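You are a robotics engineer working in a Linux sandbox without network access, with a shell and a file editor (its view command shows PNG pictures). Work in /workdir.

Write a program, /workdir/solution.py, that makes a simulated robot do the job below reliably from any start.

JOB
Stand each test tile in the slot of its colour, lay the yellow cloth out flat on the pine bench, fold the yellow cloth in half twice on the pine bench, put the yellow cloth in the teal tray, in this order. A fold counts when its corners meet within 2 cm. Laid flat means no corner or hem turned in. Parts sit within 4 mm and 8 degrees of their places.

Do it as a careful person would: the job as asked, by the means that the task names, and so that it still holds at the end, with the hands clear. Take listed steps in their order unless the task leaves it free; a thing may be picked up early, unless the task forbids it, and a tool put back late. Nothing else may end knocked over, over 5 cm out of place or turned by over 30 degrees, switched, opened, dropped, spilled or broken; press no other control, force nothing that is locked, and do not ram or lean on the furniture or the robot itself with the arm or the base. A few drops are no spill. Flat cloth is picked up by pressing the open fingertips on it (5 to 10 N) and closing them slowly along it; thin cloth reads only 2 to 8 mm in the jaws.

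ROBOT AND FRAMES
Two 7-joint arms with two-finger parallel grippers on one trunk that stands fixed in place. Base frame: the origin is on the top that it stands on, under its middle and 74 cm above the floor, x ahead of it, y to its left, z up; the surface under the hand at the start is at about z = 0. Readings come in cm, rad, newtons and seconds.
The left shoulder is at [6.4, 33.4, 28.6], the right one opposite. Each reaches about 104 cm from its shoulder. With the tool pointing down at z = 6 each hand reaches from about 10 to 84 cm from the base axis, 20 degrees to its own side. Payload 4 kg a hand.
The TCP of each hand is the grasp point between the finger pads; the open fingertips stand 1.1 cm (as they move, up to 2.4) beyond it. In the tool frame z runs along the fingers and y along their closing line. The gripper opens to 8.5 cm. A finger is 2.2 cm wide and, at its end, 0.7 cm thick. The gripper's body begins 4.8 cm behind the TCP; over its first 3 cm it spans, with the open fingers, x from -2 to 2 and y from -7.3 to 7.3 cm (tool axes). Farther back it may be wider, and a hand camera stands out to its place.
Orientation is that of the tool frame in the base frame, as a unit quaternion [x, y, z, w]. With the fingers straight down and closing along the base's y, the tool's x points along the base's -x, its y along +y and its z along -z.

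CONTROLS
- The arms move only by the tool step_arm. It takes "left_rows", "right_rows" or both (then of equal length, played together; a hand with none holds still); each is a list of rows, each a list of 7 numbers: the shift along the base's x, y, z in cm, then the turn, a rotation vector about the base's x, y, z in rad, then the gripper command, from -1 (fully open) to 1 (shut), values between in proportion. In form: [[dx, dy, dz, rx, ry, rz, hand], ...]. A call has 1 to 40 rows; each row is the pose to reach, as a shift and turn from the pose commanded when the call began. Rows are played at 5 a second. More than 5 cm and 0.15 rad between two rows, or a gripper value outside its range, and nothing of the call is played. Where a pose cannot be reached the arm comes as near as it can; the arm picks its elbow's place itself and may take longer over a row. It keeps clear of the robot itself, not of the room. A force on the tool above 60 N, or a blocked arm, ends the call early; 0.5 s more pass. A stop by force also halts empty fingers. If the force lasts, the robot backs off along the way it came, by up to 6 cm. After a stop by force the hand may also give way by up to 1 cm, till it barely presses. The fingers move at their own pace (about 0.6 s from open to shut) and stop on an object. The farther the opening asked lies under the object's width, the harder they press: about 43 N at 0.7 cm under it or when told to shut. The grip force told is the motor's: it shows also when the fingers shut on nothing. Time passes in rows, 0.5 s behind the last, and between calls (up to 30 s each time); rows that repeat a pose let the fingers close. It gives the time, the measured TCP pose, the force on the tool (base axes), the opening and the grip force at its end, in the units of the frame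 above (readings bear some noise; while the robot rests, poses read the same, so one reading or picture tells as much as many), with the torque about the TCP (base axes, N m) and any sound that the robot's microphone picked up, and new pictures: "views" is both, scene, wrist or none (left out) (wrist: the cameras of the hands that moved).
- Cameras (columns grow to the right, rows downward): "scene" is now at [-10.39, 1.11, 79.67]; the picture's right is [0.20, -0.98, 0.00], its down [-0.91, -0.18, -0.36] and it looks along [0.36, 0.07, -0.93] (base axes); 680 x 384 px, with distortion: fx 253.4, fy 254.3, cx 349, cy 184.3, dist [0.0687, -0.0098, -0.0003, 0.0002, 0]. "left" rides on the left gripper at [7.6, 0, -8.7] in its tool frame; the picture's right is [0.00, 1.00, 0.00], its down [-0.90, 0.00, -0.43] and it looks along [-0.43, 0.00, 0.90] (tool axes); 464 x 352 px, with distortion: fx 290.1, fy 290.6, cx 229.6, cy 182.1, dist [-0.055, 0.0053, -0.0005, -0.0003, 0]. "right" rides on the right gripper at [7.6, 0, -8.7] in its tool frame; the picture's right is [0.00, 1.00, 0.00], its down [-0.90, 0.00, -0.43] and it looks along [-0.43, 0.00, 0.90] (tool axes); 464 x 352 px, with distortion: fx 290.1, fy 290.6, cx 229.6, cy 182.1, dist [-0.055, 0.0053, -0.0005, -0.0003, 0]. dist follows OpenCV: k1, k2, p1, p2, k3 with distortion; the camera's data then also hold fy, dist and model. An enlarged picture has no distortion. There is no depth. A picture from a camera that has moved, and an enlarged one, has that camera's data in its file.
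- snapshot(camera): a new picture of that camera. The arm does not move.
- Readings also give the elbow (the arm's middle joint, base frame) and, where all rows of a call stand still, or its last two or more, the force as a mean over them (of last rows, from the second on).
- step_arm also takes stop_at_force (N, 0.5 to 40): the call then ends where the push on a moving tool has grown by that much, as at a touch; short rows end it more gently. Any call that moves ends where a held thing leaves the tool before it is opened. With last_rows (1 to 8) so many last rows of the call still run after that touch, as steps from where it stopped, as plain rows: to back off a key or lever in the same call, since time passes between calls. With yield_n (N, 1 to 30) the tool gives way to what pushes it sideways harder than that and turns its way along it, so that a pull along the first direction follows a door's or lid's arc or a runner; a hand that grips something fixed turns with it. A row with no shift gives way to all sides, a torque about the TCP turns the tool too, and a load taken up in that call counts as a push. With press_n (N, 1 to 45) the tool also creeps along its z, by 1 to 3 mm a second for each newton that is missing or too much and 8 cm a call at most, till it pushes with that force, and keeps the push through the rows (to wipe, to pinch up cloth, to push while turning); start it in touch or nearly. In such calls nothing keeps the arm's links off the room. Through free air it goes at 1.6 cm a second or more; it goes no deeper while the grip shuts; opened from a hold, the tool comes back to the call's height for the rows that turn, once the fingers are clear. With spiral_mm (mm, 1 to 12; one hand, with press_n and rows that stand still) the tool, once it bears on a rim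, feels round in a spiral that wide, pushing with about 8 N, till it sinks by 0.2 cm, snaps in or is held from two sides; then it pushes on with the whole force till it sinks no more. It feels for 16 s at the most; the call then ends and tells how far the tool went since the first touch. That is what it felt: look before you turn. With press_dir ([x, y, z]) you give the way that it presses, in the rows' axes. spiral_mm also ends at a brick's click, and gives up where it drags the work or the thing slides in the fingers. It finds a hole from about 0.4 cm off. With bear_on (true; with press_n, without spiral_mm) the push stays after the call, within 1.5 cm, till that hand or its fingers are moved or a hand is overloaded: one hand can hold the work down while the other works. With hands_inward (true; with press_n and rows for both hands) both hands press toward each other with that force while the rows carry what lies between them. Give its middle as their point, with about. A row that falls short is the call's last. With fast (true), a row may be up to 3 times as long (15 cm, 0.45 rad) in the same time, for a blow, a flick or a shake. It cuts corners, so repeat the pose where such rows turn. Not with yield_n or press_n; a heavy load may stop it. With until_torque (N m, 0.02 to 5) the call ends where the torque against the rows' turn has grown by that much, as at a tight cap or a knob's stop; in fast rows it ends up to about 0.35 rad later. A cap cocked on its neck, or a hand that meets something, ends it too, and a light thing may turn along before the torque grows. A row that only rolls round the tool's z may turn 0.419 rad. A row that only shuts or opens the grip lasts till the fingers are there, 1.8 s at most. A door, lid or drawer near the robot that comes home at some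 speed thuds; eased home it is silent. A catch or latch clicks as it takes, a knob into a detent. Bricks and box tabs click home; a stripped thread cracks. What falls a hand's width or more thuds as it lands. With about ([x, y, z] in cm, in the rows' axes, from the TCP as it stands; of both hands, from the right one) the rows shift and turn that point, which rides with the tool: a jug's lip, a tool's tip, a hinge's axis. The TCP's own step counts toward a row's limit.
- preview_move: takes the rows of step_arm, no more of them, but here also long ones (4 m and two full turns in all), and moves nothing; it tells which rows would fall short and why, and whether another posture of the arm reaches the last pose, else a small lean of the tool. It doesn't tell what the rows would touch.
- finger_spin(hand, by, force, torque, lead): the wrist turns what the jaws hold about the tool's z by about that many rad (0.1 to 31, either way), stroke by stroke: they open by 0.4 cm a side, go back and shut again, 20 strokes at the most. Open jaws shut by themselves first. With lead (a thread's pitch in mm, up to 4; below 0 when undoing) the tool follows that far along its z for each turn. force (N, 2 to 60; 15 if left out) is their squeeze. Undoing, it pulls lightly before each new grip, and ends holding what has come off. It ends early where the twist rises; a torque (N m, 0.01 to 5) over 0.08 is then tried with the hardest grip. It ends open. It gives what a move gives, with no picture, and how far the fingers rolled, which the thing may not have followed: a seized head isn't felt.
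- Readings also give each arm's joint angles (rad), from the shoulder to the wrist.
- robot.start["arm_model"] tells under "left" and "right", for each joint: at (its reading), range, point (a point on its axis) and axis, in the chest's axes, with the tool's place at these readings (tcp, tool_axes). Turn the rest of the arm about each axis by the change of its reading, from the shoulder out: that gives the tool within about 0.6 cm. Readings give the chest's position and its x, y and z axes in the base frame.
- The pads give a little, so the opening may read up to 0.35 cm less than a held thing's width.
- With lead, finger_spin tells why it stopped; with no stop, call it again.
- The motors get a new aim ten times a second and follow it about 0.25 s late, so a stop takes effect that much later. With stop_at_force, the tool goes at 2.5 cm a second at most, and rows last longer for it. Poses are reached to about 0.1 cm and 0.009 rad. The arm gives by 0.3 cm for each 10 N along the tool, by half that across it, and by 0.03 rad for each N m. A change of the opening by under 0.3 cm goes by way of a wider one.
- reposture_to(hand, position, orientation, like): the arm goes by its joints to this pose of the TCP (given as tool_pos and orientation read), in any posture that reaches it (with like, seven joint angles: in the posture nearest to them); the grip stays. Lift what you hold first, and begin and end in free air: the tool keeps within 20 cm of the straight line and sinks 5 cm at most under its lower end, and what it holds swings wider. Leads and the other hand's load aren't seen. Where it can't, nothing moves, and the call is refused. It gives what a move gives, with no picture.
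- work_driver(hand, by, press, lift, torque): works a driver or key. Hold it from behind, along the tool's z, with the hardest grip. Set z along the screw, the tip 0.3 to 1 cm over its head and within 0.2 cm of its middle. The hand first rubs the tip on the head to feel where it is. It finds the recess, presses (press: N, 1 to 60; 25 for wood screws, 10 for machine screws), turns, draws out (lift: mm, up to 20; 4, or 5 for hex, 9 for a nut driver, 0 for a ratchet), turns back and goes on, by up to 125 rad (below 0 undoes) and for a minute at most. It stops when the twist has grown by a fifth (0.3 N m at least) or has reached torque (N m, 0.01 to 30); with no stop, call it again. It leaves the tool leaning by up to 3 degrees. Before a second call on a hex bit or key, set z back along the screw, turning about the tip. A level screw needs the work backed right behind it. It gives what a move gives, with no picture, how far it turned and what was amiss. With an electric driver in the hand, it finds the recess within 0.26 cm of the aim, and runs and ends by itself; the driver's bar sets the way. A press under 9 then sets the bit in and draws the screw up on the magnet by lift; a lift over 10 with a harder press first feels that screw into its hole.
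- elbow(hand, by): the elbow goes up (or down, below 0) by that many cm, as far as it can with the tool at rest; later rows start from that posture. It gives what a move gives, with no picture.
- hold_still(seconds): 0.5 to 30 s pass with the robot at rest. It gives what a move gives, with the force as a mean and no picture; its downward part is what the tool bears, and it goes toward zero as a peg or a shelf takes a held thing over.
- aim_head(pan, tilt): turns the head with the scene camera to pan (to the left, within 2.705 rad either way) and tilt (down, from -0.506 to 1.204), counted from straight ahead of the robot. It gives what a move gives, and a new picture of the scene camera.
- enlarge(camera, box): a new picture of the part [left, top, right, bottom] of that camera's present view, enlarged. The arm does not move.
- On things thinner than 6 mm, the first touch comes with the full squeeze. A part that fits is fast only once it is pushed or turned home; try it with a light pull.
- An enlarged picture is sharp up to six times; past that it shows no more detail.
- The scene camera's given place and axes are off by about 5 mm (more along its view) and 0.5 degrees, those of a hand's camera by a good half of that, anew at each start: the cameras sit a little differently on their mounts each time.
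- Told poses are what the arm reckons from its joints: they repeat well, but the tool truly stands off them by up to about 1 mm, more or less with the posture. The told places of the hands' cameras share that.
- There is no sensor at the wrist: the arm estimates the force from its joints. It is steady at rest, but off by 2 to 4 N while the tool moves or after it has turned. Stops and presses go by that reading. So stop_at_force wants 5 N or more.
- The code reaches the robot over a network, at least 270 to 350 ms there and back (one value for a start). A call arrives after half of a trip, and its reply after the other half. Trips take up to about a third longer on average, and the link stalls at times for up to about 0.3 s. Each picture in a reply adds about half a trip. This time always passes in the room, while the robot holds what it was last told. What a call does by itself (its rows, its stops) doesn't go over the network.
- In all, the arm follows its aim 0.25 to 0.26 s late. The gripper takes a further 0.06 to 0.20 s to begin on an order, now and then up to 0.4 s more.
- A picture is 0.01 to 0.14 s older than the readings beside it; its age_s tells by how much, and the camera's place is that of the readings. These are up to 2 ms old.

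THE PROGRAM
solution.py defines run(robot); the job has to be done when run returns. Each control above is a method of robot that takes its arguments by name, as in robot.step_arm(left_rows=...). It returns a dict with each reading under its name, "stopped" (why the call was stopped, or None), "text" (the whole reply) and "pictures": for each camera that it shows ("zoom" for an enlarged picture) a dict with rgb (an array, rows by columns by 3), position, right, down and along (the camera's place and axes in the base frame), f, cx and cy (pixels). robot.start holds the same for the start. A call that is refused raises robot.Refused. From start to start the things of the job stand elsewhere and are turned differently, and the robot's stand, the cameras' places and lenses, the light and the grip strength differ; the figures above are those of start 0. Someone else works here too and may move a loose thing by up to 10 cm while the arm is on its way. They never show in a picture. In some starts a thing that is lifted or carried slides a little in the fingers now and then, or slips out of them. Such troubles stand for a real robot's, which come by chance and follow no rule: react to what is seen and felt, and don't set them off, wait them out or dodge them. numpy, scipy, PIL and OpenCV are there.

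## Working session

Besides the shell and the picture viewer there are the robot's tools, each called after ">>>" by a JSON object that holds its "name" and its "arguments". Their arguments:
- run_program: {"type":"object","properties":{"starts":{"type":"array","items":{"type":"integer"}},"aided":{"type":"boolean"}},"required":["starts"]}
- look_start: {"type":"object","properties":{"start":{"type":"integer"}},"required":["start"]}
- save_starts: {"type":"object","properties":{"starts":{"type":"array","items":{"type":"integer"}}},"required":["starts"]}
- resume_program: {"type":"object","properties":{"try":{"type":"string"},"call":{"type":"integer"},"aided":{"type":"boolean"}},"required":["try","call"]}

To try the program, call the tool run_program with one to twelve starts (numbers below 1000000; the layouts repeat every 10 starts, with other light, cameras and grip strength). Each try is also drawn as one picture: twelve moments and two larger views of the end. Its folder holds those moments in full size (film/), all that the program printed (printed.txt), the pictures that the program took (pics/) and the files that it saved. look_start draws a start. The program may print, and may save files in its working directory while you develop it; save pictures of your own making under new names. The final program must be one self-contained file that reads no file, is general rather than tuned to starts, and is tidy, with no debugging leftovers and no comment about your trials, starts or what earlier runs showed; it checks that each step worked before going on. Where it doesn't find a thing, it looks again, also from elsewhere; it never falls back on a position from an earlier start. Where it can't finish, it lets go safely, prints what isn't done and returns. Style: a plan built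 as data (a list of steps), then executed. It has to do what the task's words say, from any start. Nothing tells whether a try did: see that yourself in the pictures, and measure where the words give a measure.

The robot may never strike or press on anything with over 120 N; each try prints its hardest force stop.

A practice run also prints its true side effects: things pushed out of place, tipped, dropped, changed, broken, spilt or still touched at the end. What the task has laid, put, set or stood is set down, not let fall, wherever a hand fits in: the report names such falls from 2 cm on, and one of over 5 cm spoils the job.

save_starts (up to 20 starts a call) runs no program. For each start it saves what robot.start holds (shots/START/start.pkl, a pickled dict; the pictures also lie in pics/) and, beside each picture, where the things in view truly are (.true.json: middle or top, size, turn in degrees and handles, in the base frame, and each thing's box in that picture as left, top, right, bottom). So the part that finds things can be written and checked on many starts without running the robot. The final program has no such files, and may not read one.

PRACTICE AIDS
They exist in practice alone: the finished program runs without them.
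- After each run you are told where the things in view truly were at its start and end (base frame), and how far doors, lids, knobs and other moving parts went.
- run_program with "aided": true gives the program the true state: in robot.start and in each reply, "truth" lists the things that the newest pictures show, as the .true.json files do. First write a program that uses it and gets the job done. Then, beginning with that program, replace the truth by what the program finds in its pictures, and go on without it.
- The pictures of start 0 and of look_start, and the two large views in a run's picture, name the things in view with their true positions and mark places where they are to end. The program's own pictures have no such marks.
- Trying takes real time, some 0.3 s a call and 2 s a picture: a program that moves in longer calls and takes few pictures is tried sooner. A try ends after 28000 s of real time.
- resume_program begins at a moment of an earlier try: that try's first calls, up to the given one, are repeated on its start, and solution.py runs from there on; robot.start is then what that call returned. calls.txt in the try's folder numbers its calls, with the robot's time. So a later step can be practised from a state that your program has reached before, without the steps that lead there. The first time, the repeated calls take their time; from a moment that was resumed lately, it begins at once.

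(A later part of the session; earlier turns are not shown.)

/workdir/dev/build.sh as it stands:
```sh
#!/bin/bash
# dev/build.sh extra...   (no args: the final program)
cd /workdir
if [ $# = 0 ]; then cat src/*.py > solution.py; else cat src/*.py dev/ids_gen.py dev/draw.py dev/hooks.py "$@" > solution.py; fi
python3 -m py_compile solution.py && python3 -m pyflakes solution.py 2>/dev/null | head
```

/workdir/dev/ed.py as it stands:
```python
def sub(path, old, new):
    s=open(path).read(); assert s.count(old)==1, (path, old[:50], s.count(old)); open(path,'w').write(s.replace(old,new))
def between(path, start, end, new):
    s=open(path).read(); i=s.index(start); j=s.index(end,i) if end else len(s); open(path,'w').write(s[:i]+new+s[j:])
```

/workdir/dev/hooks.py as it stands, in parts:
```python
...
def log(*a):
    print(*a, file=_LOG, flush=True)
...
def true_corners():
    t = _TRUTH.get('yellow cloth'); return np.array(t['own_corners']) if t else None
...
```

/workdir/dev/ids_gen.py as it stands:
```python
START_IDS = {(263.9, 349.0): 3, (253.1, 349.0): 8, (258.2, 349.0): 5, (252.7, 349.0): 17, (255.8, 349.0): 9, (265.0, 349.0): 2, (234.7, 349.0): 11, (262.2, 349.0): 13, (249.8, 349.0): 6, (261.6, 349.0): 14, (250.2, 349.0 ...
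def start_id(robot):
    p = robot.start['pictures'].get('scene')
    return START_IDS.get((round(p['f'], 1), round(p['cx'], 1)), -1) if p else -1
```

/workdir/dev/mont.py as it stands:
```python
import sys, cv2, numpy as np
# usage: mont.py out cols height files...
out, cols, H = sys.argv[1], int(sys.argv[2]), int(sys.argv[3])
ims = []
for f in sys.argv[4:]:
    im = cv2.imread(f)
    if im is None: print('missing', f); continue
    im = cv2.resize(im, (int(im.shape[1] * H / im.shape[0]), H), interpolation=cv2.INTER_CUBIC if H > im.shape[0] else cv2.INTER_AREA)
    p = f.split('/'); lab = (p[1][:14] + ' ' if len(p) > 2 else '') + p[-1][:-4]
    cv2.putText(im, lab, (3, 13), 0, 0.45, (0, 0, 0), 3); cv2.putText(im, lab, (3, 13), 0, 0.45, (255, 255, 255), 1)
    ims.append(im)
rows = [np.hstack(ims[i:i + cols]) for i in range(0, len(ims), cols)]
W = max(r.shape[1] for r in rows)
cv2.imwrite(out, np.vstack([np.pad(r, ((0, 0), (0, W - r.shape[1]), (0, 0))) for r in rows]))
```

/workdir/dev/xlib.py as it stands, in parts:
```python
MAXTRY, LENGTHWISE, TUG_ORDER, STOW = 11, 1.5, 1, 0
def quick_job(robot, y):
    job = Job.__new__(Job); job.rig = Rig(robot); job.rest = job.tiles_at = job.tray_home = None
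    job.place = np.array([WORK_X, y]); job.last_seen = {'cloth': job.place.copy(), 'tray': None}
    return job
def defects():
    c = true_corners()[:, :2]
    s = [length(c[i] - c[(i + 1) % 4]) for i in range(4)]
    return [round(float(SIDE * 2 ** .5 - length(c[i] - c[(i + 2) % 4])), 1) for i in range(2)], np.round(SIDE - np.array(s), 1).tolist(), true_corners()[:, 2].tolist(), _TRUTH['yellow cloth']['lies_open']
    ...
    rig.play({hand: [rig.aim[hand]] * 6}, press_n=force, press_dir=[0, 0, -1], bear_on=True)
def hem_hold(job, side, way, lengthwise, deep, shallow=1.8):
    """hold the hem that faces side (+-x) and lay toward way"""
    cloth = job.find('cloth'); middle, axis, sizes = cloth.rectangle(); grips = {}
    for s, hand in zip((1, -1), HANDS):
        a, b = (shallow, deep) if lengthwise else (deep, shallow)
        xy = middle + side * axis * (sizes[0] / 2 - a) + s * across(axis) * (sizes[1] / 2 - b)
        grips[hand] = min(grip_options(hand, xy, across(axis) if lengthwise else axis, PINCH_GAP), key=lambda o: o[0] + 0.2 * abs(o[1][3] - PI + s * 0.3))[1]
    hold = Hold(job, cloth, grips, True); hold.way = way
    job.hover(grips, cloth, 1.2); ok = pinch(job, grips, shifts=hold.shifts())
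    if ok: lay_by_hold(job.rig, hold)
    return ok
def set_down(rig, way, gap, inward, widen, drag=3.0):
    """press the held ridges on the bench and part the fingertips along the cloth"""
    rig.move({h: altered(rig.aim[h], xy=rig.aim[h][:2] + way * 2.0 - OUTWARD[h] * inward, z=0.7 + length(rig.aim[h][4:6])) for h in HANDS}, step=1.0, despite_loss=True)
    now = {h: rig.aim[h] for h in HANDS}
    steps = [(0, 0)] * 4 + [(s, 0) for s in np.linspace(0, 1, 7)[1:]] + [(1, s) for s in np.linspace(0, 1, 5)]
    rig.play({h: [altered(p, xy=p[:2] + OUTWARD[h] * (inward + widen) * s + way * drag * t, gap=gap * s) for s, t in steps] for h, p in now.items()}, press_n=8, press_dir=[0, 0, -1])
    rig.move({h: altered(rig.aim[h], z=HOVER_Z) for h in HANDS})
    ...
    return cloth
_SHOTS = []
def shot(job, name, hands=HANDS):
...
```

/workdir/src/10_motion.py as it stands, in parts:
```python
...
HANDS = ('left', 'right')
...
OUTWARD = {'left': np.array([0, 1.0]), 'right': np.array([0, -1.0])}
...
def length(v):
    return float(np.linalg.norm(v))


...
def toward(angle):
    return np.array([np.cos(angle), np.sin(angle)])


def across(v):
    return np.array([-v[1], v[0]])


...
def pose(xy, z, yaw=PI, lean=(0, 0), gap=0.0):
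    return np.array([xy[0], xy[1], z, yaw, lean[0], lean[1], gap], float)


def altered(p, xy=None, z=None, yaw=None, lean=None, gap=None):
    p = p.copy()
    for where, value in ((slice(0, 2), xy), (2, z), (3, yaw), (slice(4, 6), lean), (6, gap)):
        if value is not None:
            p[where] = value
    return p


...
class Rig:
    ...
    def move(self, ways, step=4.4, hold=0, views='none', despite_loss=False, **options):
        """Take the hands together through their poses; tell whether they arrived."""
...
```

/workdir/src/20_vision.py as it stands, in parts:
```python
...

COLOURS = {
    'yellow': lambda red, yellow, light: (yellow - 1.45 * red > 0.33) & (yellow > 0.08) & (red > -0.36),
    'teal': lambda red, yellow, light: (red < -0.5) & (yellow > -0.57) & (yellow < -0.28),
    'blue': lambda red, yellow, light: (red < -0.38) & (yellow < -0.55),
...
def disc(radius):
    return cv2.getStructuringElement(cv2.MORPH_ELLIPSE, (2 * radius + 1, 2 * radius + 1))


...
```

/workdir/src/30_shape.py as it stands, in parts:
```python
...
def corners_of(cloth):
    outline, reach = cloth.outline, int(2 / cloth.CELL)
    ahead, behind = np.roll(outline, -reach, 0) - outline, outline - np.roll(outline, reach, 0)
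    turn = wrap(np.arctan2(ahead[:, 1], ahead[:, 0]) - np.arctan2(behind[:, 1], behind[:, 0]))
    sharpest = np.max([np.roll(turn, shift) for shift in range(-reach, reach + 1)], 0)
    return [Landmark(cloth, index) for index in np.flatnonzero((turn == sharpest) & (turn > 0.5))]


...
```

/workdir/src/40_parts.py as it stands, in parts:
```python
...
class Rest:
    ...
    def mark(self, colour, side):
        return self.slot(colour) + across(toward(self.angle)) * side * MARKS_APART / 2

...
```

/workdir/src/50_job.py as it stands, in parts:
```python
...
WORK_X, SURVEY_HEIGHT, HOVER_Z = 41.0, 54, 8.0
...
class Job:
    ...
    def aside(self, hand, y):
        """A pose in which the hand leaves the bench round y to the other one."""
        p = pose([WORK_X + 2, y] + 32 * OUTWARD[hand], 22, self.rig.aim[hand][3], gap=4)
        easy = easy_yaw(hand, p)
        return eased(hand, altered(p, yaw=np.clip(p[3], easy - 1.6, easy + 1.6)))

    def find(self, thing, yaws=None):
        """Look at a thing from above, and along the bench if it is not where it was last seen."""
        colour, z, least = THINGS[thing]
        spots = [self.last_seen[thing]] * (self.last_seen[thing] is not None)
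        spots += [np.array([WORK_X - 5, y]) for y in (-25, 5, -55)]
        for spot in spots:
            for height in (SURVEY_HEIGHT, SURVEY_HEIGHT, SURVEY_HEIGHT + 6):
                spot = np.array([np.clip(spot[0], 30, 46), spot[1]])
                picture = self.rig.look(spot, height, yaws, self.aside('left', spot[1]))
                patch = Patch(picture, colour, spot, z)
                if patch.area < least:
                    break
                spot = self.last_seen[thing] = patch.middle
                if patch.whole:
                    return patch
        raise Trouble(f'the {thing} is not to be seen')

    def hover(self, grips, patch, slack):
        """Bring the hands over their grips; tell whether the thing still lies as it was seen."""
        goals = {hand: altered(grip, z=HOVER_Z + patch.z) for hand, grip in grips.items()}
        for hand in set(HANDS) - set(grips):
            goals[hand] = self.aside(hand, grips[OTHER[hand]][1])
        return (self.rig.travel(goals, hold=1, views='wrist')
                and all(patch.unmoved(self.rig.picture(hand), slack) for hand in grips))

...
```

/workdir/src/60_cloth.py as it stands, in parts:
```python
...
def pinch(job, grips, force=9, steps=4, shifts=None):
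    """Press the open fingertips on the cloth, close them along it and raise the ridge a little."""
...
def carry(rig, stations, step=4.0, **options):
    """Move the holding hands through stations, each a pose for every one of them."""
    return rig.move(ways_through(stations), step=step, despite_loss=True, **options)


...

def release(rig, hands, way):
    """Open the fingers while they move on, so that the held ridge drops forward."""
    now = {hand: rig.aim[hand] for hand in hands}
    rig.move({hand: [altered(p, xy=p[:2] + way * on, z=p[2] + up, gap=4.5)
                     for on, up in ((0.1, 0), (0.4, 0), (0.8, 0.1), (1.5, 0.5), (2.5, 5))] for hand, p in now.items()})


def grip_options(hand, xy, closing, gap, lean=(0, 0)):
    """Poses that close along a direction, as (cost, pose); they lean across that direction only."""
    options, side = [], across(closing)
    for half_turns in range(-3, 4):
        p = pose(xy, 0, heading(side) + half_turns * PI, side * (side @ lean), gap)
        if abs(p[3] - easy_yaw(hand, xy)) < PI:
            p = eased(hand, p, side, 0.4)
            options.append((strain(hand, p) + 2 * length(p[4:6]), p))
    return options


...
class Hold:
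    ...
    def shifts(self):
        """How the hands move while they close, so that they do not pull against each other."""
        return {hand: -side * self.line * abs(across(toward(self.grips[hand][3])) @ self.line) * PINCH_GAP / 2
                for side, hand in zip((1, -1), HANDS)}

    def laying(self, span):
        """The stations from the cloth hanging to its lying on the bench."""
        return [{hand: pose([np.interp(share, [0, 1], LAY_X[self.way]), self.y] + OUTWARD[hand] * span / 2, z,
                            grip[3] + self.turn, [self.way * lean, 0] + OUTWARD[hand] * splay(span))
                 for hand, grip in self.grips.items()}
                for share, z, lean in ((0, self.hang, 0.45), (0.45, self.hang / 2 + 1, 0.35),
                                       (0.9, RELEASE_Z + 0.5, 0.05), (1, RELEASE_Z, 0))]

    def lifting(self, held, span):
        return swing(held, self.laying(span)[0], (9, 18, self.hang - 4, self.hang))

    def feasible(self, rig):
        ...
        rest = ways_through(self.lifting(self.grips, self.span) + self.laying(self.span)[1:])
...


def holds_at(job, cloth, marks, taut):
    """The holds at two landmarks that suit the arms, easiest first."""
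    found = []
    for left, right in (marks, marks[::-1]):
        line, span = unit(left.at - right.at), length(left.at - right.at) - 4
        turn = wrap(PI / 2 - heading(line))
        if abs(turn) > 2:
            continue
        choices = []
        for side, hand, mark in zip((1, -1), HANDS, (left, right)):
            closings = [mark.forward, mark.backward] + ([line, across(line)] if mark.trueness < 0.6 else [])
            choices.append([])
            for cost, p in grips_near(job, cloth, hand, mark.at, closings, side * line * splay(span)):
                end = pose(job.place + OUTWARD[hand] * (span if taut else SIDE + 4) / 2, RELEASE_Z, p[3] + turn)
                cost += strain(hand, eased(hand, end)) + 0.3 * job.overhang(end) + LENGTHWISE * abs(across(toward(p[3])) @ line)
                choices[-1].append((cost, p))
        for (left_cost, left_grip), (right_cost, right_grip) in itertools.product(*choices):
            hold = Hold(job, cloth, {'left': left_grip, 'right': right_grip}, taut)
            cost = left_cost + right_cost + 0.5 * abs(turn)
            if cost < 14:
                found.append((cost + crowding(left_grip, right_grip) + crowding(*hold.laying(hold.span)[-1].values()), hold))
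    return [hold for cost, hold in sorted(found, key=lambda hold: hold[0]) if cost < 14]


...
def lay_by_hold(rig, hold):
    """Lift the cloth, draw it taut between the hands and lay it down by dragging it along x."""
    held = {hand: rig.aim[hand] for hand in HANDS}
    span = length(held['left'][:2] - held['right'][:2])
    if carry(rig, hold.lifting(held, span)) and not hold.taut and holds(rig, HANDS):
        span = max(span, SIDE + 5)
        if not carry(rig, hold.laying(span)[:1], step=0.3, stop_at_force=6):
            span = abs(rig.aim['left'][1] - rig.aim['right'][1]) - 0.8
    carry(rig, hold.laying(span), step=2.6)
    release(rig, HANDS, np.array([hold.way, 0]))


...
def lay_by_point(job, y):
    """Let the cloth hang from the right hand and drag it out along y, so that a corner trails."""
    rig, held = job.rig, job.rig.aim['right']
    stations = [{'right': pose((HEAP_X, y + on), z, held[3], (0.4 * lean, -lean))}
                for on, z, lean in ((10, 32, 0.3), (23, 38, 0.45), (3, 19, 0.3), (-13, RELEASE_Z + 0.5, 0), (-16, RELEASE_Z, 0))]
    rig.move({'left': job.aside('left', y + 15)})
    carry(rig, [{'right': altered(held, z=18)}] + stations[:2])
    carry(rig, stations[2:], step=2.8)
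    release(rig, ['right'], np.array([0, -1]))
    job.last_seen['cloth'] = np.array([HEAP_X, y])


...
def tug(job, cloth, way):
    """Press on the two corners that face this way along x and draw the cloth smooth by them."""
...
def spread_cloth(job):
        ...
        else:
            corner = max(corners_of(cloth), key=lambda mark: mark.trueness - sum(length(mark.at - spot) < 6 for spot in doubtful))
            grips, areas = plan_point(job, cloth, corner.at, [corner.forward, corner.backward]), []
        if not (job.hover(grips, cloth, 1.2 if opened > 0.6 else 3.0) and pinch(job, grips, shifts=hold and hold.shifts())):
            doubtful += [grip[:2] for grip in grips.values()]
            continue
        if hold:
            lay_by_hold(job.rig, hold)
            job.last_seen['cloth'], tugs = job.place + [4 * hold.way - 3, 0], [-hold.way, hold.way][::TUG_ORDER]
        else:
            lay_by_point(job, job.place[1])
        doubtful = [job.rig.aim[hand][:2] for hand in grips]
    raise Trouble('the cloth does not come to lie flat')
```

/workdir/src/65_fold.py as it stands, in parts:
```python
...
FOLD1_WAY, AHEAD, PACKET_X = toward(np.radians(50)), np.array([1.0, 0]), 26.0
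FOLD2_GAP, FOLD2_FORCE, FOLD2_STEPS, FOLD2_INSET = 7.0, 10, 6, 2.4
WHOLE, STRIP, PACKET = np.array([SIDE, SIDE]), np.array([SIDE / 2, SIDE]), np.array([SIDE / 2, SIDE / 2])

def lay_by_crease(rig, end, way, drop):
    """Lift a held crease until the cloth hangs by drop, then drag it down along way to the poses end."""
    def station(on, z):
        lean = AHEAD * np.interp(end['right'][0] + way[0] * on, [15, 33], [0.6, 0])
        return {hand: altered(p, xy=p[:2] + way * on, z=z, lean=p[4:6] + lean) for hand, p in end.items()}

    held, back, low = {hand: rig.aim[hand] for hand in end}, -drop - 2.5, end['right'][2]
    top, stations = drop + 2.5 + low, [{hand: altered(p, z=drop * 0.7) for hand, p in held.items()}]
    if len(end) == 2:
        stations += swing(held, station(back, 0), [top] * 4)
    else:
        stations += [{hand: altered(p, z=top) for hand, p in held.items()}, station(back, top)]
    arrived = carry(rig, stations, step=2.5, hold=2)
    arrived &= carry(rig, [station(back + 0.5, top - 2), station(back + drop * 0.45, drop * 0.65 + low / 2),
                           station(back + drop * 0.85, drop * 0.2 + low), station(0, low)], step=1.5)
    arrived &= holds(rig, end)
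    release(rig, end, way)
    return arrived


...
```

```bash
cd /workdir; python3 dev/rounds.py runs/019_start{1,3,5,7,9} | cut -c1-170; python3 dev/mont.py tmp/m.png 7 220 runs/019_start7/c0[2-9].png runs/019_start7/c1[0-3].png runs/019_start9/c0[2-9].png runs/019_start9/c10.png
```

```text
## runs/019_start1 ['variant 1 5 14 -1.0 1 0']
  MOVED => c2 0.28 [5.  4.5]
  MOVED => c3 0.28 [4.9 4.4]
  r@c1:4 p.25 c.25 => c4 0.34 [7.8 6.7]
  H(w1 F s20 t0.8 a0.1/1.0) l@c3:3 r@c1:5 p.14,.25 c.14,.22 c.14,.22~31 c.14,.22 => c6 0.53 [12.4  9.1]
  H(w-1 T s21 t0.5 a1.0/1.0) l@c3:3 r@c2:3 p.25,.14 c.25,.14 => c7 0.88 [2.2 2.4]
  tug => c8 0.97 [1.3 1. ]
  tug => c9 0.98 [1. 1.]
  l@c0:14 r@c2:14 p.22,.22 c.22,.22 => c11 0.52 [0.9 0.6]
  l@c1:18 r@c2:14 p.32,.29 c.32,.29 c.40,.22 => c13 0.27 [0.8 0.5]
  l@c2:17 r@c2:11 p.32,.22!blk c.32,.22 => c15 0.27 [1.8 1.3]
## runs/019_start3 ['variant 3 7 10 -1.0 -1 1']
  r@c1:4 p.17 c.17 => c2 0.43 [7. 5.]
  H(w-1 F s20 t-0.0 a0.6/1.0) l@c3:1 r@c1:4 p.36,.36 c.36,.36 c.36,.43~22 c.33,.40 => c4 0.43 [5.9 4.9]
  H(w1 T s13 t-1.0 a1.0/0.1) l@c3:1 r@c0:3 p.20,.17 c.20,.17 => c5 0.51 [4.7 4.6]
  H(w-1 F s18 t-1.4 a0.3/1.0) l@c1:3 r@c0:4 p.20,.23 c.20,.23 c.20,.23~20 c.20,.23 => c6 0.88 [3. 3.]
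  tug => c7 0.98 [2.4 1.7]
  tug => c8 0.98 [1.5 1.1]
  H(w-1 T s22 t-0.1 a1.0/1.0) l@c1:3 r@c0:3 p.20,.23 c.20,.23 => c9 0.90 [4.1 3.6]
  tug => c10 0.95 [1.7 1.3]
  tug => c11 0.97 [1.2 0.8]
  l@c1:13 r@c3:13 p.23,.23 c.23,.23 => c13 0.51 [1.  0.6]
  l@c2:18 r@c1:13 p.33,.33 c.33,.33 c.36,.36 => c15 0.26 [1.3 0.9]
## runs/019_start5 ['variant 5 7 16 -1.0 1 1']
  r@c1:5 p.17 c.17 => c2 0.25 [5.3 4. ]
  H(w1 F s18 t-0.5 a0.3/0.4) l@c3:3/c2:4 r@c1:4 p.20,.43 c.20,.41 c.20,.41~26 c.20,.41 => c4 0.36 [7.1 5.3]
  H(w-1 T s16 t0.3 a0.6/0.0) l@c3:3 r@c0:4 p.20,.23 c.20,.23 => c5 0.63 [3.7 3.6]
  x x H(w1 F s22 t-0.3 a0.1/1.0) l@c2:3 r@c1:3 p.17,.20 c.17,.20 c.17,.20~21 c.17,.20 => c6 0.86 [4.  4.4]
  tug => c7 0.97 [2.7 1.9]
  tug => c8 0.97 [2.5 1.8]
  H(w1 T s22 t1.6 a1.0/1.0) l@c1:3 r@c0:3 p.20,.23 c.20,.23 => c9 0.90 [2.8 3.6]
  tug => c10 0.96 [2.9 2. ]
  tug => c11 0.97 [3.2 2.3]
  H(w1 T s19 t1.7 a1.0/1.0) l@c0:4 r@c3:3 p.20,.17 c.20,.17 => c12 0.75 [6.4 4.5]
  H(w-1 T s20 t-0.0 a1.0/1.0) l@c1:2 r@c2:3 p.20,.20 c.20,.20 => c13 0.63 [2.8 3.5]
  H(w1 T s16 t-0.1 a0.4/0.3) MOVED => c14 0.63 [2.7 3.4]
## runs/019_start7 ['variant 7 5 14 -1.0 -1 0']
  r@c1:4 p.20 c.20 => c2 0.31 [6.5 4.8]
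  H(w1 F s21 t0.5 a0.4/0.9) l@c3:3 r@c1:4 p.20,.40 c.20,.28 c.20,.32~24 c.20,.32 => c4 0.38 [12.8  8.9]
  H(w-1 T s19 t0.7 a1.0/1.0) l@c3:4 r@c2:1/c0:3 p.20,.20 c.20,.24 => c5 0.36 [12.   8.5]
  x H(w-1 T s15 t-1.5 a0.1/0.1) => c6 0.36 [12.   8.4]
  x x H(w-1 T s13 t0.2 a0.1/1.0) l@c3:5 r@c2:3/c0:3 p.28,.36 c.28,.36 => c7 0.32 [8.7 7.5]
  x x H- r@c1:5 p.24 c.24 => c8 0.29 [4.3 3.1]
  H(w1 F s18 t-0.2 a0.2/1.0) l@c3:0/c0:3 r@c1:4 p.24,.20 c.24,.20 c.24,.20~19 c.24,.20 => c9 0.49 [5.8 5.3]
  H- r@c2:4 p.20 c.20 => c10 0.37 [8.8 6.5]
  H(w-1 F s14 t0.8 a0.7/1.0) STOP:hover => c11 0.37 [8.8 6.5]
  H- r@c0:3 p.24 c.24 c.20 => c12 0.46 [7.  5.2]
  H(w-1 F s19 t1.1 a0.6/1.0) STOP:hover => c13 0.46 [7.  5.2]
  H(w1 T s19 t0.5 a1.0/1.0) l@c2:4 r@c0:2 p.28,.20 c.28,.20 => c14 0.43 [5.7 4.2]
## runs/019_start9 ['variant 9 7 10 -1.0 1 2']
  r@c1:4 p.17 c.17 => c2 0.39 [6.2 4.9]
  H(w-1 T s19 t-0.1 a1.0/1.0) l@c3:3 r@c1:3/c2:5 p.23,.32 c.23,.32 => c4 0.40 [9.4 7.9]
  H(w1 T s11 t-0.6 a1.0/0.0) l@c2:11 r@c2:2/c0:2 p.21,.21 c.21,.21 => c5 0.48 [5.2 4.7]
  H(w-1 T s15 t-1.6 a0.1/0.1) l@c1:3 r@c0:3 p.21,.44 c.21,.40 c.21,.36 => c6 0.76 [6.1 4.6]
  H(w1 T s22 t-0.1 a1.0/0.9) l@c2:3 r@c3:2 p.23,.17 c.23,.17 => c7 0.86 [3.6 2.9]
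  tug => c8 0.89 [2.6 2. ]
  MOVED tug => c9 0.89 [2.6 2. ]
  H(w-1 T s21 t1.5 a1.0/1.0) l@c2:3 r@c1:4 p.21,.23 c.21,.23 => c10 0.82 [4.1 4.6]
  tug => c11 0.91 [3.5 3.4]
  tug => c12 0.96 [4.  3.2]
  H(w-1 T s22 t1.6 a1.0/1.0) l@c3:3 r@c2:3 p.13,.23 c.04,.21!lost c.04,.21 => c13 0.32 [6.9 5.2]
  x x H- r@c0:1 p.00 => c14 0.32 [6.5 4.8]
```

View /workdir/tmp/m.png

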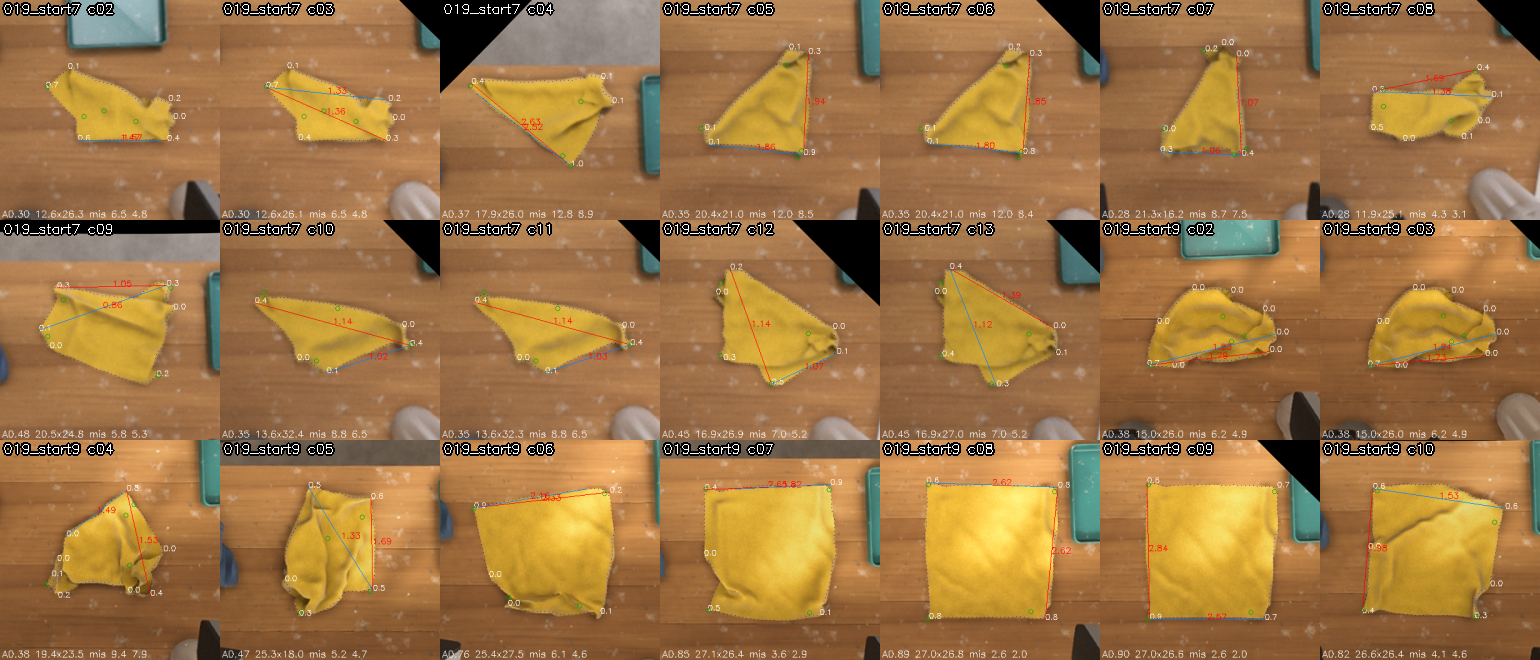

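```bash
cd /workdir; cat dev/ed.py; python3 - <<'E'
exec(open('dev/ed.py').read())
sub('src/20_vision.py', """COLOURS = {
    'yellow': lambda red, yellow, light: (yellow - 1.45 * red > 0.33) & (yellow > 0.08) & (red > -0.36),
""", """def is_yellow(red, yellow, light):
    \"\"\"Full yellow, or the inner part of a patch that a sheen makes paler.\"\"\"
    strength = np.where((yellow > -0.03) & (red > -0.36), yellow - 1.45 * red, 0)
    return ((strength > 0.33) & (yellow > 0.08)) | (cv2.erode(strength, disc(2)) > 0.2)


COLOURS = {
    'yellow': is_yellow,
""")
sub('src/50_job.py', """        p = pose([WORK_X + 2, y] + 32 * OUTWARD[hand], 22, self.rig.aim[hand][3], gap=4)
""", """        side = OUTWARD[hand][1]
        p = pose([WORK_X + 2, side * max(side * y + 32, 12)], 22, self.rig.aim[hand][3], gap=4)
""")
sub('src/50_job.py', "np.clip(spot[0], 30, 46)", "np.clip(spot[0], 34, 46)")
between('src/60_cloth.py', 'def release(', 'def grip_options(', '''def set_down(rig, hands, way, outward):
    """Lower the held ridges to the bench and open the fingers outward, so that no corner turns under."""
    rig.move({hand: altered(rig.aim[hand], xy=rig.aim[hand][:2] + way, z=0.4 + length(rig.aim[hand][4:6]))
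              for hand in hands}, step=1.0, despite_loss=True)
    ways = {}
    for hand in hands:
        now, closing = rig.aim[hand], across(toward(rig.aim[hand][3]))
        shift = 2.7 * closing * np.sign(closing @ outward[hand])
        ways[hand] = [altered(now, xy=now[:2] + shift * share, z=now[2] + up, gap=5.5 * share)
                      for share, up in ((0.25, 0), (0.5, 0), (0.75, 0), (1, 0), (1, 0), (1, 0), (1, 4))]
    rig.move(ways)


''')
sub('src/60_cloth.py', "    release(rig, HANDS, np.array([hold.way, 0]))", "    way = np.array([hold.way, 0])\n    set_down(rig, HANDS, way, {hand: way + OUTWARD[hand] for hand in HANDS})")
sub('src/60_cloth.py', "    release(rig, ['right'], np.array([0, -1]))", "    set_down(rig, ['right'], OUTWARD['right'], OUTWARD)")
sub('src/60_cloth.py', "+ LENGTHWISE * abs(across(toward(p[3])) @ line)", "+ 3 * abs(toward(p[3]) @ line) * mark.trueness")
sub('src/60_cloth.py', "[-hold.way, hold.way][::TUG_ORDER]", "[hold.way, -hold.way]")
sub('src/65_fold.py', "def lay_by_crease(", '''def release(rig, hands, way):
    """Open the fingers while they move on, so that the held ridge drops forward."""
    now = {hand: rig.aim[hand] for hand in hands}
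    rig.move({hand: [altered(p, xy=p[:2] + way * on, z=p[2] + up, gap=4.5)
                     for on, up in ((0.1, 0), (0.4, 0), (0.8, 0.1), (1.5, 0.5), (2.5, 5))] for hand, p in now.items()})


def lay_by_crease(''')
sub('src/65_fold.py', "7.0, 10, 6, 2.4", "5.0, 14, 5, 2.4")
s=open('dev/xlib.py').read()
s=s[:s.index('def hem_hold(')]+s[s.index('_SHOTS = []'):]
open('dev/xlib.py','w').write(s)
E
cat > dev/x2.py <<'E'
def run(robot):
    job = quick_job(robot, -26); rig = job.rig
    cloth = job.find('cloth'); print(defects(), true_corners().tolist())
    marks = sorted(sorted(corners_of(cloth), key=lambda m: -length(m.at - cloth.middle))[:4], key=lambda m: m.at[1])[:2]
    found = [h for h in holds_at(job, cloth, marks, True) if h.way == -1]; print(len(found))
    hold = next((h for h in found[:4] if h.feasible(rig)), None)
    if not hold: print('infeasible'); return
    job.hover(hold.grips, cloth, 1.2); print(pinch(job, hold.grips, shifts=hold.shifts()))
    held = {hand: rig.aim[hand] for hand in HANDS}; span = length(held['left'][:2] - held['right'][:2])
    carry(rig, hold.lifting(held, span))
    st = hold.laying(span)
    at = lambda x, z, lean: {h: altered(p, xy=[x, p[1]], z=z, lean=[lean, p[5]]) for h, p in st[0].items()}
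    carry(rig, [at(61, 28, -0.5), at(61, 20, -0.55)], step=2.6, hold=3); log('over', true_corners().tolist())
    carry(rig, [at(56, 17, -0.5), at(41, 5, -0.2), at(37, 3, 0)], step=2.6, views='wrist'); log('down', true_corners().tolist())
    for x in (35, 33, 31, 27):
        carry(rig, [at(x, 2.7, 0)], step=0.8, views='wrist'); print(x, true_corners().tolist())
    way = np.array([-1, 0]); set_down(rig, HANDS, way, {hand: way + OUTWARD[hand] for hand in HANDS})
    cloth = job.find('cloth'); print(defects())
    tug(job, cloth, -1); cloth = job.find('cloth'); print('   tug', defects())
    tug(job, cloth, 1); cloth = job.find('cloth'); print('   tug', defects())
E
dev/build.sh dev/xlib.py dev/x2.py
```

```text
def sub(path, old, new):
    s=open(path).read(); assert s.count(old)==1, (path, old[:50], s.count(old)); open(path,'w').write(s.replace(old,new))
def between(path, start, end, new):
    s=open(path).read(); i=s.index(start); j=s.index(end,i) if end else len(s); open(path,'w').write(s[:i]+new+s[j:])
```

>>> {"name": "resume_program", "arguments": {"try": "019_start4", "call": 52, "aided": true}}

```text
start 4: the program ran to its end; ended at 179 s after 2 calls; force stops 0; side effects: none; picture: runs/028_start4/film.png
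truly, at the start (base frame, cm): curing rest middle [37.9, -75.8, 2.3], turned 92.0 degrees; green test tile middle [35.6, -88.8, 3.9], turned 92.0 degrees; red test tile middle [46.8, -88.4, 3.9], turned 92.0 degrees; cream test tile middle [30.0, -89.1, 3.9], turned 92.0 degrees; blue test tile middle [41.2, -88.6, 3.9], turned 92.0 degrees; yellow cloth middle [23.9, -29.1, 1.7], its own corners [[25.1, -27.3, 1.4], [36.3, -29.6, 1.0], [19.9, -35.1, 0.1], [12.4, -24.5, 0.1]], 28% lying open; pine bench top [17.0, -39.2, 0.0], turned -90.0 degrees; linen tray top [45.7, -33.0, 0.4], turned 88.0 degrees; curing leaflet middle [5.8, -74.9, 13.3], turned 104.0 degrees; blue work shorts middle [40.1, 1.9, 3.4], its own corners (two of the hem, then the upper outer ends) [[44.7, 0.9, 0.1], [43.8, 13.8, 0.1], [33.4, 13.7, 0.6], [30.8, -1.1, 0.2]], the middle of its top edge [38.1, 9.5, 0.1], 18% lying open; curing board middle [38.1, -81.7, 0.5], turned 92.0 degrees
truly, at the end (base frame, cm): curing rest middle [37.9, -75.8, 2.3], turned 92.0 degrees; green test tile middle [35.6, -88.8, 3.9], turned 92.0 degrees; red test tile middle [46.8, -88.4, 3.9], turned 92.0 degrees; blue test tile middle [41.2, -88.6, 3.9], turned 92.0 degrees; yellow cloth middle [34.4, -25.8, 0.1], its own corners [[47.0, -11.8, 0.1], [48.5, -38.8, 0.1], [21.4, -39.5, 0.2], [22.1, -14.1, 0.1]], 98% lying open; pine bench top [17.0, -39.2, 0.0], turned -90.0 degrees; linen tray top [45.7, -57.0, 0.4], turned 89.0 degrees; blue work shorts middle [40.1, 1.9, 3.4], its own corners (two of the hem, then the upper outer ends) [[44.7, 0.9, 0.1], [43.8, 13.8, 0.1], [33.4, 13.7, 0.6], [30.8, -1.1, 0.2]], the middle of its top edge [38.1, 9.5, 0.1], 18% lying open; folded blue shorts middle [33.9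, 44.5, 2.4], turned 91.0 degrees; folded blue shorts middle [34.7, 44.8, 0.8], turned 89.0 degrees
([1.3, 2.9], [0.6, 0.5, 2.2, 2.6], [0.1, 0.1, 0.2, 0.1], 0.98) [[47.0, -11.8, 0.1], [48.5, -38.8, 0.1], [21.4, -39.5, 0.2], [22.1, -14.1, 0.1]]
1
infeasible
```

```bash
cd /workdir; cat > dev/x2.py <<'E'
def run(robot):
  job = quick_job(robot, -26); rig = job.rig
  cloth = job.find('cloth'); print(defects(), true_corners().tolist())
  for k in range(2):
    marks = sorted(sorted(corners_of(cloth), key=lambda m: -length(m.at - cloth.middle))[:4], key=lambda m: -m.at[1])[:2]
    if length(marks[0].at - marks[1].at) < 10: marks[1] = max(corners_of(cloth), key=lambda m: m.at[1] - 3 * (length(m.at - marks[0].at) < 15) * 10)
    found = [h for h in holds_at(job, cloth, marks, True) if h.way == -1]; print(len(found))
    hold = next((h for h in found[:4] if h.feasible(rig)), None)
    if not hold: print('infeasible'); return
    job.hover(hold.grips, cloth, 1.2); print(pinch(job, hold.grips, shifts=hold.shifts()))
    held = {hand: rig.aim[hand] for hand in HANDS}; span = length(held['left'][:2] - held['right'][:2])
    carry(rig, hold.lifting(held, span))
    st = hold.laying(span)
    at = lambda x, z, lean: {h: altered(p, xy=[x, p[1]], z=z, lean=[lean, p[5]]) for h, p in st[0].items()}
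    carry(rig, [at(61, 28, -0.5), at(61, 20, -0.55)], step=2.6, hold=3); log('over', true_corners().tolist())
    carry(rig, [at(56, 17, -0.5), at(41, 5, -0.2), at(37, 3, 0)], step=2.6, views='wrist'); log('down', true_corners().tolist())
    for x in (35, 33, 31, 27):
        carry(rig, [at(x, 2.7, 0)], step=0.8, views='wrist'); print(x, sorted(true_corners().tolist())[2:])
    way = np.array([-1, 0]); set_down(rig, HANDS, way, {hand: way + OUTWARD[hand] for hand in HANDS})
    cloth = job.find('cloth'); print(defects())
    tug(job, cloth, -1); cloth = job.find('cloth'); print('   tug', defects())
  tug(job, cloth, 1); cloth = job.find('cloth'); print('   tug', defects())
E
dev/build.sh dev/xlib.py dev/x2.py
```

```text
(no output)
```

>>> {"name": "resume_program", "arguments": {"try": "019_start4", "call": 52, "aided": true}}

```text
start 4: the program ran to its end; ended at 315 s after 49 calls; force stops 0; side effects: none; picture: runs/029_start4/film.png
truly, at the start (base frame, cm): curing rest middle [37.9, -75.8, 2.3], turned 92.0 degrees; green test tile middle [35.6, -88.8, 3.9], turned 92.0 degrees; red test tile middle [46.8, -88.4, 3.9], turned 92.0 degrees; cream test tile middle [30.0, -89.1, 3.9], turned 92.0 degrees; blue test tile middle [41.2, -88.6, 3.9], turned 92.0 degrees; yellow cloth middle [23.9, -29.1, 1.7], its own corners [[25.1, -27.3, 1.4], [36.3, -29.6, 1.0], [19.9, -35.1, 0.1], [12.4, -24.5, 0.1]], 28% lying open; pine bench top [17.0, -39.2, 0.0], turned -90.0 degrees; linen tray top [45.7, -33.0, 0.4], turned 88.0 degrees; curing leaflet middle [5.8, -74.9, 13.3], turned 104.0 degrees; blue work shorts middle [40.1, 1.9, 3.4], its own corners (two of the hem, then the upper outer ends) [[44.7, 0.9, 0.1], [43.8, 13.8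, 0.1], [33.4, 13.7, 0.6], [30.8, -1.1, 0.2]], the middle of its top edge [38.1, 9.5, 0.1], 18% lying open; curing board middle [38.1, -81.7, 0.5], turned 92.0 degrees
truly, at the end (base frame, cm): yellow cloth middle [40.8, -26.2, 0.1], its own corners [[25.9, -13.7, 0.1], [53.4, -11.5, 0.1], [55.4, -38.9, 0.3], [28.5, -40.1, 0.1]], 100% lying open; pine bench top [17.0, -39.2, 0.0], turned -90.0 degrees; blue work shorts middle [40.1, 1.9, 3.4], its own corners (two of the hem, then the upper outer ends) [[44.7, 0.9, 0.1], [43.8, 13.8, 0.1], [33.4, 13.7, 0.6], [30.8, -1.1, 0.2]], the middle of its top edge [38.1, 9.5, 0.1], 18% lying open; folded blue shorts middle [33.9, 44.5, 2.4], turned 91.0 degrees; folded blue shorts middle [34.7, 44.8, 0.8], turned 89.0 degrees
([1.3, 2.9], [0.6, 0.5, 2.2, 2.6], [0.1, 0.1, 0.2, 0.1], 0.98) [[47.0, -11.8, 0.1], [48.5, -38.8, 0.1], [21.4, -39.5, 0.2], [22.1, -14.1, 0.1]]
12
False
35 [[46.0, -11.4, 0.1], [48.2, -38.0, 0.1]]
33 [[46.0, -11.4, 0.1], [48.2, -38.0, 0.1]]
31 [[46.0, -11.4, 0.1], [48.2, -38.0, 0.1]]
27 [[46.0, -11.4, 0.1], [48.2, -38.0, 0.1]]
([2.2, 2.9], [0.7, 0.5, 2.3, 3.6], [0.1, 0.1, 0.3, 0.1], 0.97)
   tug ([1.8, 2.7], [0.6, 0.4, 1.9, 3.4], [0.1, 0.1, 0.4, 0.1], 0.98)
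24
True
35 [[59.1, -12.8, 0.1], [59.5, -40.1, 0.1]]
33 [[57.1, -12.9, 0.1], [57.4, -40.2, 0.2]]
31 [[55.0, -12.8, 0.1], [55.5, -40.2, 0.2]]
27 [[51.1, -13.0, 0.1], [51.5, -40.3, 0.2]]
([2.6, 4.9], [0.9, 0.3, 3.5, 5.5], [1.1, 0.1, 0.4, 0.1], 0.92)
   tug ([0.4, 2.5], [0.1, 0.8, 1.8, 1.3], [0.1, 0.1, 0.4, 0.1], 0.99)
   tug ([0.2, 1.1], [0.0, 0.1, 0.7, 1.1], [0.1, 0.1, 0.3, 0.1], 1.0)
```

```bash
cd /workdir; python3 dev/rounds.py runs/029_start4; grep -E "^#[2-9] " runs/029_start4/log.txt | cut -c1-200; python3 dev/mont.py tmp/m.png 6 260 runs/029_start4/c*.png
```

```text
## runs/029_start4 []
  l@c0:3 r@c3:2 p.20,.00 c.00,.00 => c2 0.97 [1.9 1.3]
  tug => c3 0.98 [1.9 1.3]
  l@c0:3 r@c3:3 p.24,.20 c.24,.20 c.24,.16 => c4 0.92 [3.3 2.5]
  tug => c5 0.99 [1.5 1. ]
  tug => c6 1.00 [1.1 0.8]
#3 184.1 run/hover l[44.97, -13.92, 8.17, 1.78, 0.0, -0.0] g4.00 F1 r[23.37, -14.84, 8.25, 2.16, -0.08, 0.12] g4.00 F0  
#4 186.1 run/pinch l[44.96, -13.89, 0.39, 1.78, -0.01, -0.0] g4.00 F2 r[23.39, -14.88, 0.37, 2.16, -0.08, 0.13] g4.00 F0 [[47.0, -11.8, 0.1], [48.5, -38.8, 0.1], [21.4, -39.5, 0.2], [22.1, -14.1, 0.1]
#5 189.1 run/pinch l[43.26, -14.06, 0.17, 1.78, -0.0, 0.01] g0.32 F10 r[25.12, -14.84, 0.32, 2.16, -0.08, 0.12] g0.00 F6 [[43.6, -12.4, 0.0], [48.3, -37.9, 0.2], [20.9, -37.8, 0.3], [24.4, -13.4, 0.0]
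#6 191.4 run/pinch l[42.91, -13.94, 1.79, 1.78, 0.0, 0.0] g0.20 F0 r[25.11, -14.83, 2.27, 2.16, -0.08, 0.12] g0.00 F-0 [[42.4, -11.9, 1.6], [48.3, -37.8, 0.2], [20.9, -37.8, 0.2], [24.3, -13.0, 0.1]] 
#7 193.7 pinch/let_go l[42.97, -13.97, 10.02, 1.78, 0.0, 0.0] g4.00 F1 r[25.15, -14.85, 10.03, 2.16, -0.09, 0.12] g4.00 F-0  
#8 198.6 run/carry l[54.99, -17.06, 27.56, 3.3, -0.46, -0.0] g0.00 F0 r[55.04, -34.91, 27.58, 3.69, -0.46, 0.0] g0.00 F-1 [[46.0, -11.4, 0.1], [48.2, -38.0, 0.1], [20.9, -37.8, 0.2], [24.3, -13.1, 0.1
#9 201.4 run/carry l[61.01, -17.06, 19.98, 3.3, -0.54, -0.0] g0.00 F1 r[60.94, -34.91, 20.06, 3.69, -0.55, 0.0] g0.00 F0 [[46.0, -11.4, 0.1], [48.2, -38.0, 0.1], [20.9, -37.8, 0.2], [24.3, -13.1, 0.1]
```

View /workdir/tmp/m.png

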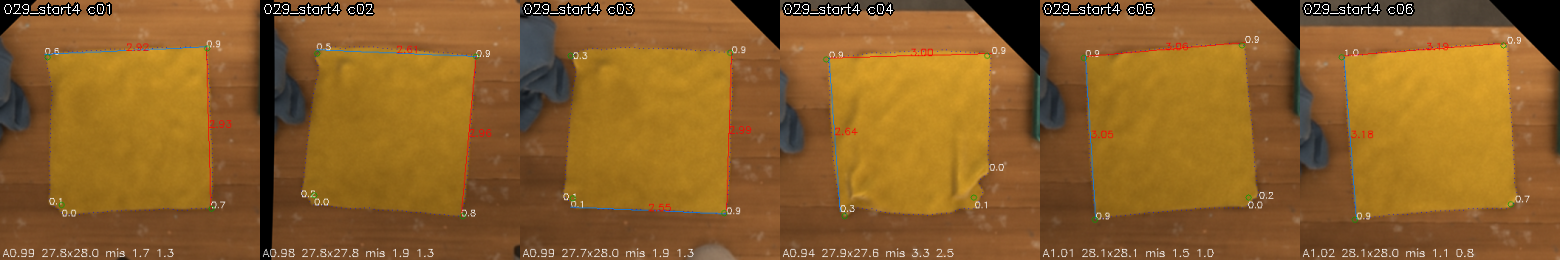

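```bash
cd /workdir; grep -n -A22 "== cloth 12" runs/019_start1/log.txt | grep -v -E "preview|tray|moved" | cut -c1-250; grep -A16 "== cloth 14" runs/019_start1/log.txt | cut -c1-260; python3 dev/mont.py tmp/m.png 4 300 runs/019_start1/c1[2-5].png
```

```text
103:== cloth 12 t 234.4 [ 40.8 -25.2] [28.1 14.2] misfit [0.8 0.5] open 0.52 sides [27.7, 0.7, 27.3, 1.0] diag 27.5 27.5 z [0.1, 0.1, 0.1, 0.2]
104-#68 239.4 fold/hover l[44.23, -21.2, 8.29, 4.01, 0.22, 0.27] g4.97 F2 r[37.8, -28.77, 8.22, 0.87, 0.0, -0.0] g4.97 F0  
105-#69 241.5 fold/pinch l[44.35, -21.13, 0.49, 4.0, 0.23, 0.26] g4.97 F4 r[37.88, -28.8, 0.12, 0.86, 0.0, 0.0] g4.97 F-0 [[26.3, -20.6, 0.1], [47.4, -38.6, 0.1], [46.8, -39.0, 0.1], [25.8, -21.5, 0.2]] 
106-#70 250.4 fold/pinch l[44.1, -21.67, 0.47, 4.0, 0.22, 0.27] g0.32 F13 r[37.87, -28.68, 0.19, 0.87, -0.0, -0.0] g0.29 F13 [[27.5, -22.5, 0.1], [45.5, -37.7, 0.1], [45.1, -37.9, 0.1], [27.3, -22.9, 0.2]] 
107-#71 252.5 fold/pinch l[43.99, -21.37, 1.72, 4.0, 0.23, 0.27] g0.32 F2 r[37.77, -28.77, 1.85, 0.86, -0.0, -0.0] g0.29 F0 [[27.3, -22.5, 0.1], [45.6, -37.7, 0.1], [45.2, -37.9, 0.1], [27.2, -22.9, 0.3]] 
108-#72 257.4 lay_by_crease/carry l[16.62, -18.59, 14.79, 4.72, 0.55, 0.35] g0.32 F3 r[16.59, -28.6, 14.79, 1.57, 0.54, 0.0] g0.29 F-0 [[15.6, -30.7, 2.4], [16.3, -30.4, 2.7], [18.3, -30.9, 3.3], [13.2, -31.5, 4.2]] 
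109-#73 261.4 lay_by_crease/carry l[30.39, -18.7, 1.32, 4.71, 0.08, 0.35] g0.40 F6 r[30.43, -28.57, 1.06, 1.57, 0.09, -0.0] g0.22 F2 [[18.5, -31.0, 0.1], [18.8, -30.4, 0.1], [20.3, -31.2, 0.1], [18.5, -31.1, 0.2]] 
110-#74 263.7 lay_by_crease/release l[32.85, -18.61, 6.07, 4.71, 0.08, 0.34] g4.54 F2 r[32.91, -28.58, 6.08, 1.57, 0.09, -0.0] g4.46 F-1 [[17.3, -30.4, 0.2], [17.7, -29.9, 0.1], [19.1, -30.8, 0.1], [17.3, -30.5, 0.3]] 
113-#75 267.2 find/look l[42.99, 8.39, 21.99, 4.14, 0.01, -0.0] g4.03 F3 r[29.99, -17.57, 41.05, 1.57, -0.0, 0.3] g8.50 F0 [[17.3, -30.4, 0.2], [17.7, -29.9, 0.1], [19.1, -30.8, 0.1], [17.3, -30.5, 0.3]] 
114-== cloth 13 t 267.2 [ 24.4 -24. ] [14.2 14.4] misfit [0.8 0.5] open 0.27 sides [0.6, 1.7, 1.8, 0.1] diag 1.8 0.7 z [0.2, 0.1, 0.1, 0.3]
115-#76 271.1 find/look l[43.06, -25.74, 21.96, 3.73, -0.08, 0.13] g4.03 F3 r[46.03, -51.76, 41.15, 1.57, 0.01, 0.3] g8.50 F-0 [[17.3, -30.4, 0.2], [17.7, -29.9, 0.1], [19.1, -30.8, 0.1], [17.3, -30.5, 0.3]] 
122-      TEXT ['right hand out of reach, approached as far as the arm can: row 13 (row 13: the arm would meet the other arm; short by 1.8 cm and 0.0 rad)'] [[25.0, 5.0, 54.0], [30.0, -46.0, 60.0]]
124-#82 288.6 find/look l[42.97, -0.67, 21.96, 3.66, -0.01, 0.0] g4.03 F3 r[39.97, -32.72, 41.1, 3.14, -0.3, -0.0] g8.53 F-0 [[17.3, -30.4, 0.2], [17.7, -29.9, 0.1], [19.1, -30.8, 0.1], [17.3, -30.5, 0.3]] 
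== cloth 14 t 292.2 [ 24.5 -24. ] [14.2 14.3] misfit [0.6 0.4] open 0.27 sides [0.6, 1.7, 1.8, 0.1] diag 1.8 0.7 z [0.2, 0.1, 0.1, 0.3]
#84 296.0 stow/hover l[30.83, -18.85, 8.15, 4.68, 0.02, 0.3] g4.43 F1 r[30.42, -29.4, 8.25, 1.54, 0.0, -0.05] g4.54 F0  
#85 298.1 stow/pinch l[30.93, -18.88, 0.89, 4.68, 0.02, 0.3] g4.43 F2 r[30.5, -29.32, 0.61, 1.53, -0.01, -0.05] g4.54 F0 [[17.3, -30.4, 0.2], [17.7, -29.9, 0.1], [19.1, -30.8, 0.1], [17.3, -30.5, 0.3]] 
#86 301.0 stow/pinch l[29.27, -19.34, 0.5, 4.67, 0.0, 0.3] g0.97 F7 r[28.99, -29.37, 0.28, 1.53, 0.0, -0.05] g0.86 F8 [[18.3, -31.1, 0.2], [17.5, -29.9, 0.1], [18.9, -30.8, 0.1], [18.5, -31.2, 0.3]] 
      TEXT ['right hand out of reach, approached as far as the arm can: row 10 (row 10: joint 4 at its end (1 is at the shoulder); short by 0.3 cm and 0.0 rad)'] [[24.0, 8.0, 58.0], [27.0, -9.0, 56.0]]
#87 302.0 stow/pinch l[28.95, -19.02, 0.46, 4.67, 0.01, 0.3] g0.32 F5 r[29.66, -28.79, 0.69, 1.52, -0.02, -0.08] g0.22 F-0 [[18.3, -31.1, 0.2], [17.1, -29.8, 0.2], [18.6, -30.6, 0.1], [18.5, -31.1, 0.3]] STOP stopped in row 1 (right hand): the arm was blocked 
#88 305.9 lay_by_crease/carry l[36.64, -27.78, 16.27, 4.74, -0.02, 0.3] g0.32 F1 r[36.7, -38.08, 16.14, 1.61, 0.0, -0.05] g0.22 F0 [[35.8, -36.4, 1.7], [36.5, -35.6, 1.9], [37.6, -38.9, 4.1], [35.6, -38.7, 4.0]] 
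#89 309.8 lay_by_crease/carry l[50.31, -27.24, 2.6, 4.74, -0.01, 0.3] g0.32 F2 r[50.55, -37.68, 2.52, 1.61, 0.01, -0.05] g0.22 F-0 [[37.8, -37.7, 1.1], [37.7, -36.0, 1.4], [40.6, -39.2, 0.5], [38.8, -39.1, 0.5]] 
#90 311.9 lay_by_crease/release l[52.77, -27.05, 7.56, 4.74, -0.01, 0.3] g4.46 F0 r[53.04, -37.62, 7.52, 1.6, 0.01, -0.05] g4.46 F0 [[37.8, -37.7, 1.1], [37.7, -36.0, 1.4], [40.6, -39.2, 0.5], [38.8, -39.0, 0.5]] 
#91 315.4 find/look l[43.01, -0.65, 22.07, 3.99, 0.0, -0.0] g4.00 F2 r[45.99, -26.61, 41.23, 1.57, 0.0, 0.3] g8.53 F-0 [[37.8, -37.7, 1.1], [37.7, -36.0, 1.4], [40.6, -39.2, 0.5], [38.8, -39.0, 0.5]] 
== cloth 15 t 315.4 [ 44.8 -32.5] [15.1 13.9] misfit [1.8 1.3] open 0.27 sides [1.7, 4.4, 1.8, 1.7] diag 3.2 3.3 z [1.1, 1.4, 0.5, 0.5]
Traceback (most recent call last):
  File "solution.py", line 1400, in run
    try: stow(job)
         ~~~~^^^^^
  File "solution.py", line 1257, in stow
    raise Askew('the cloth does not lie within the tray')
```

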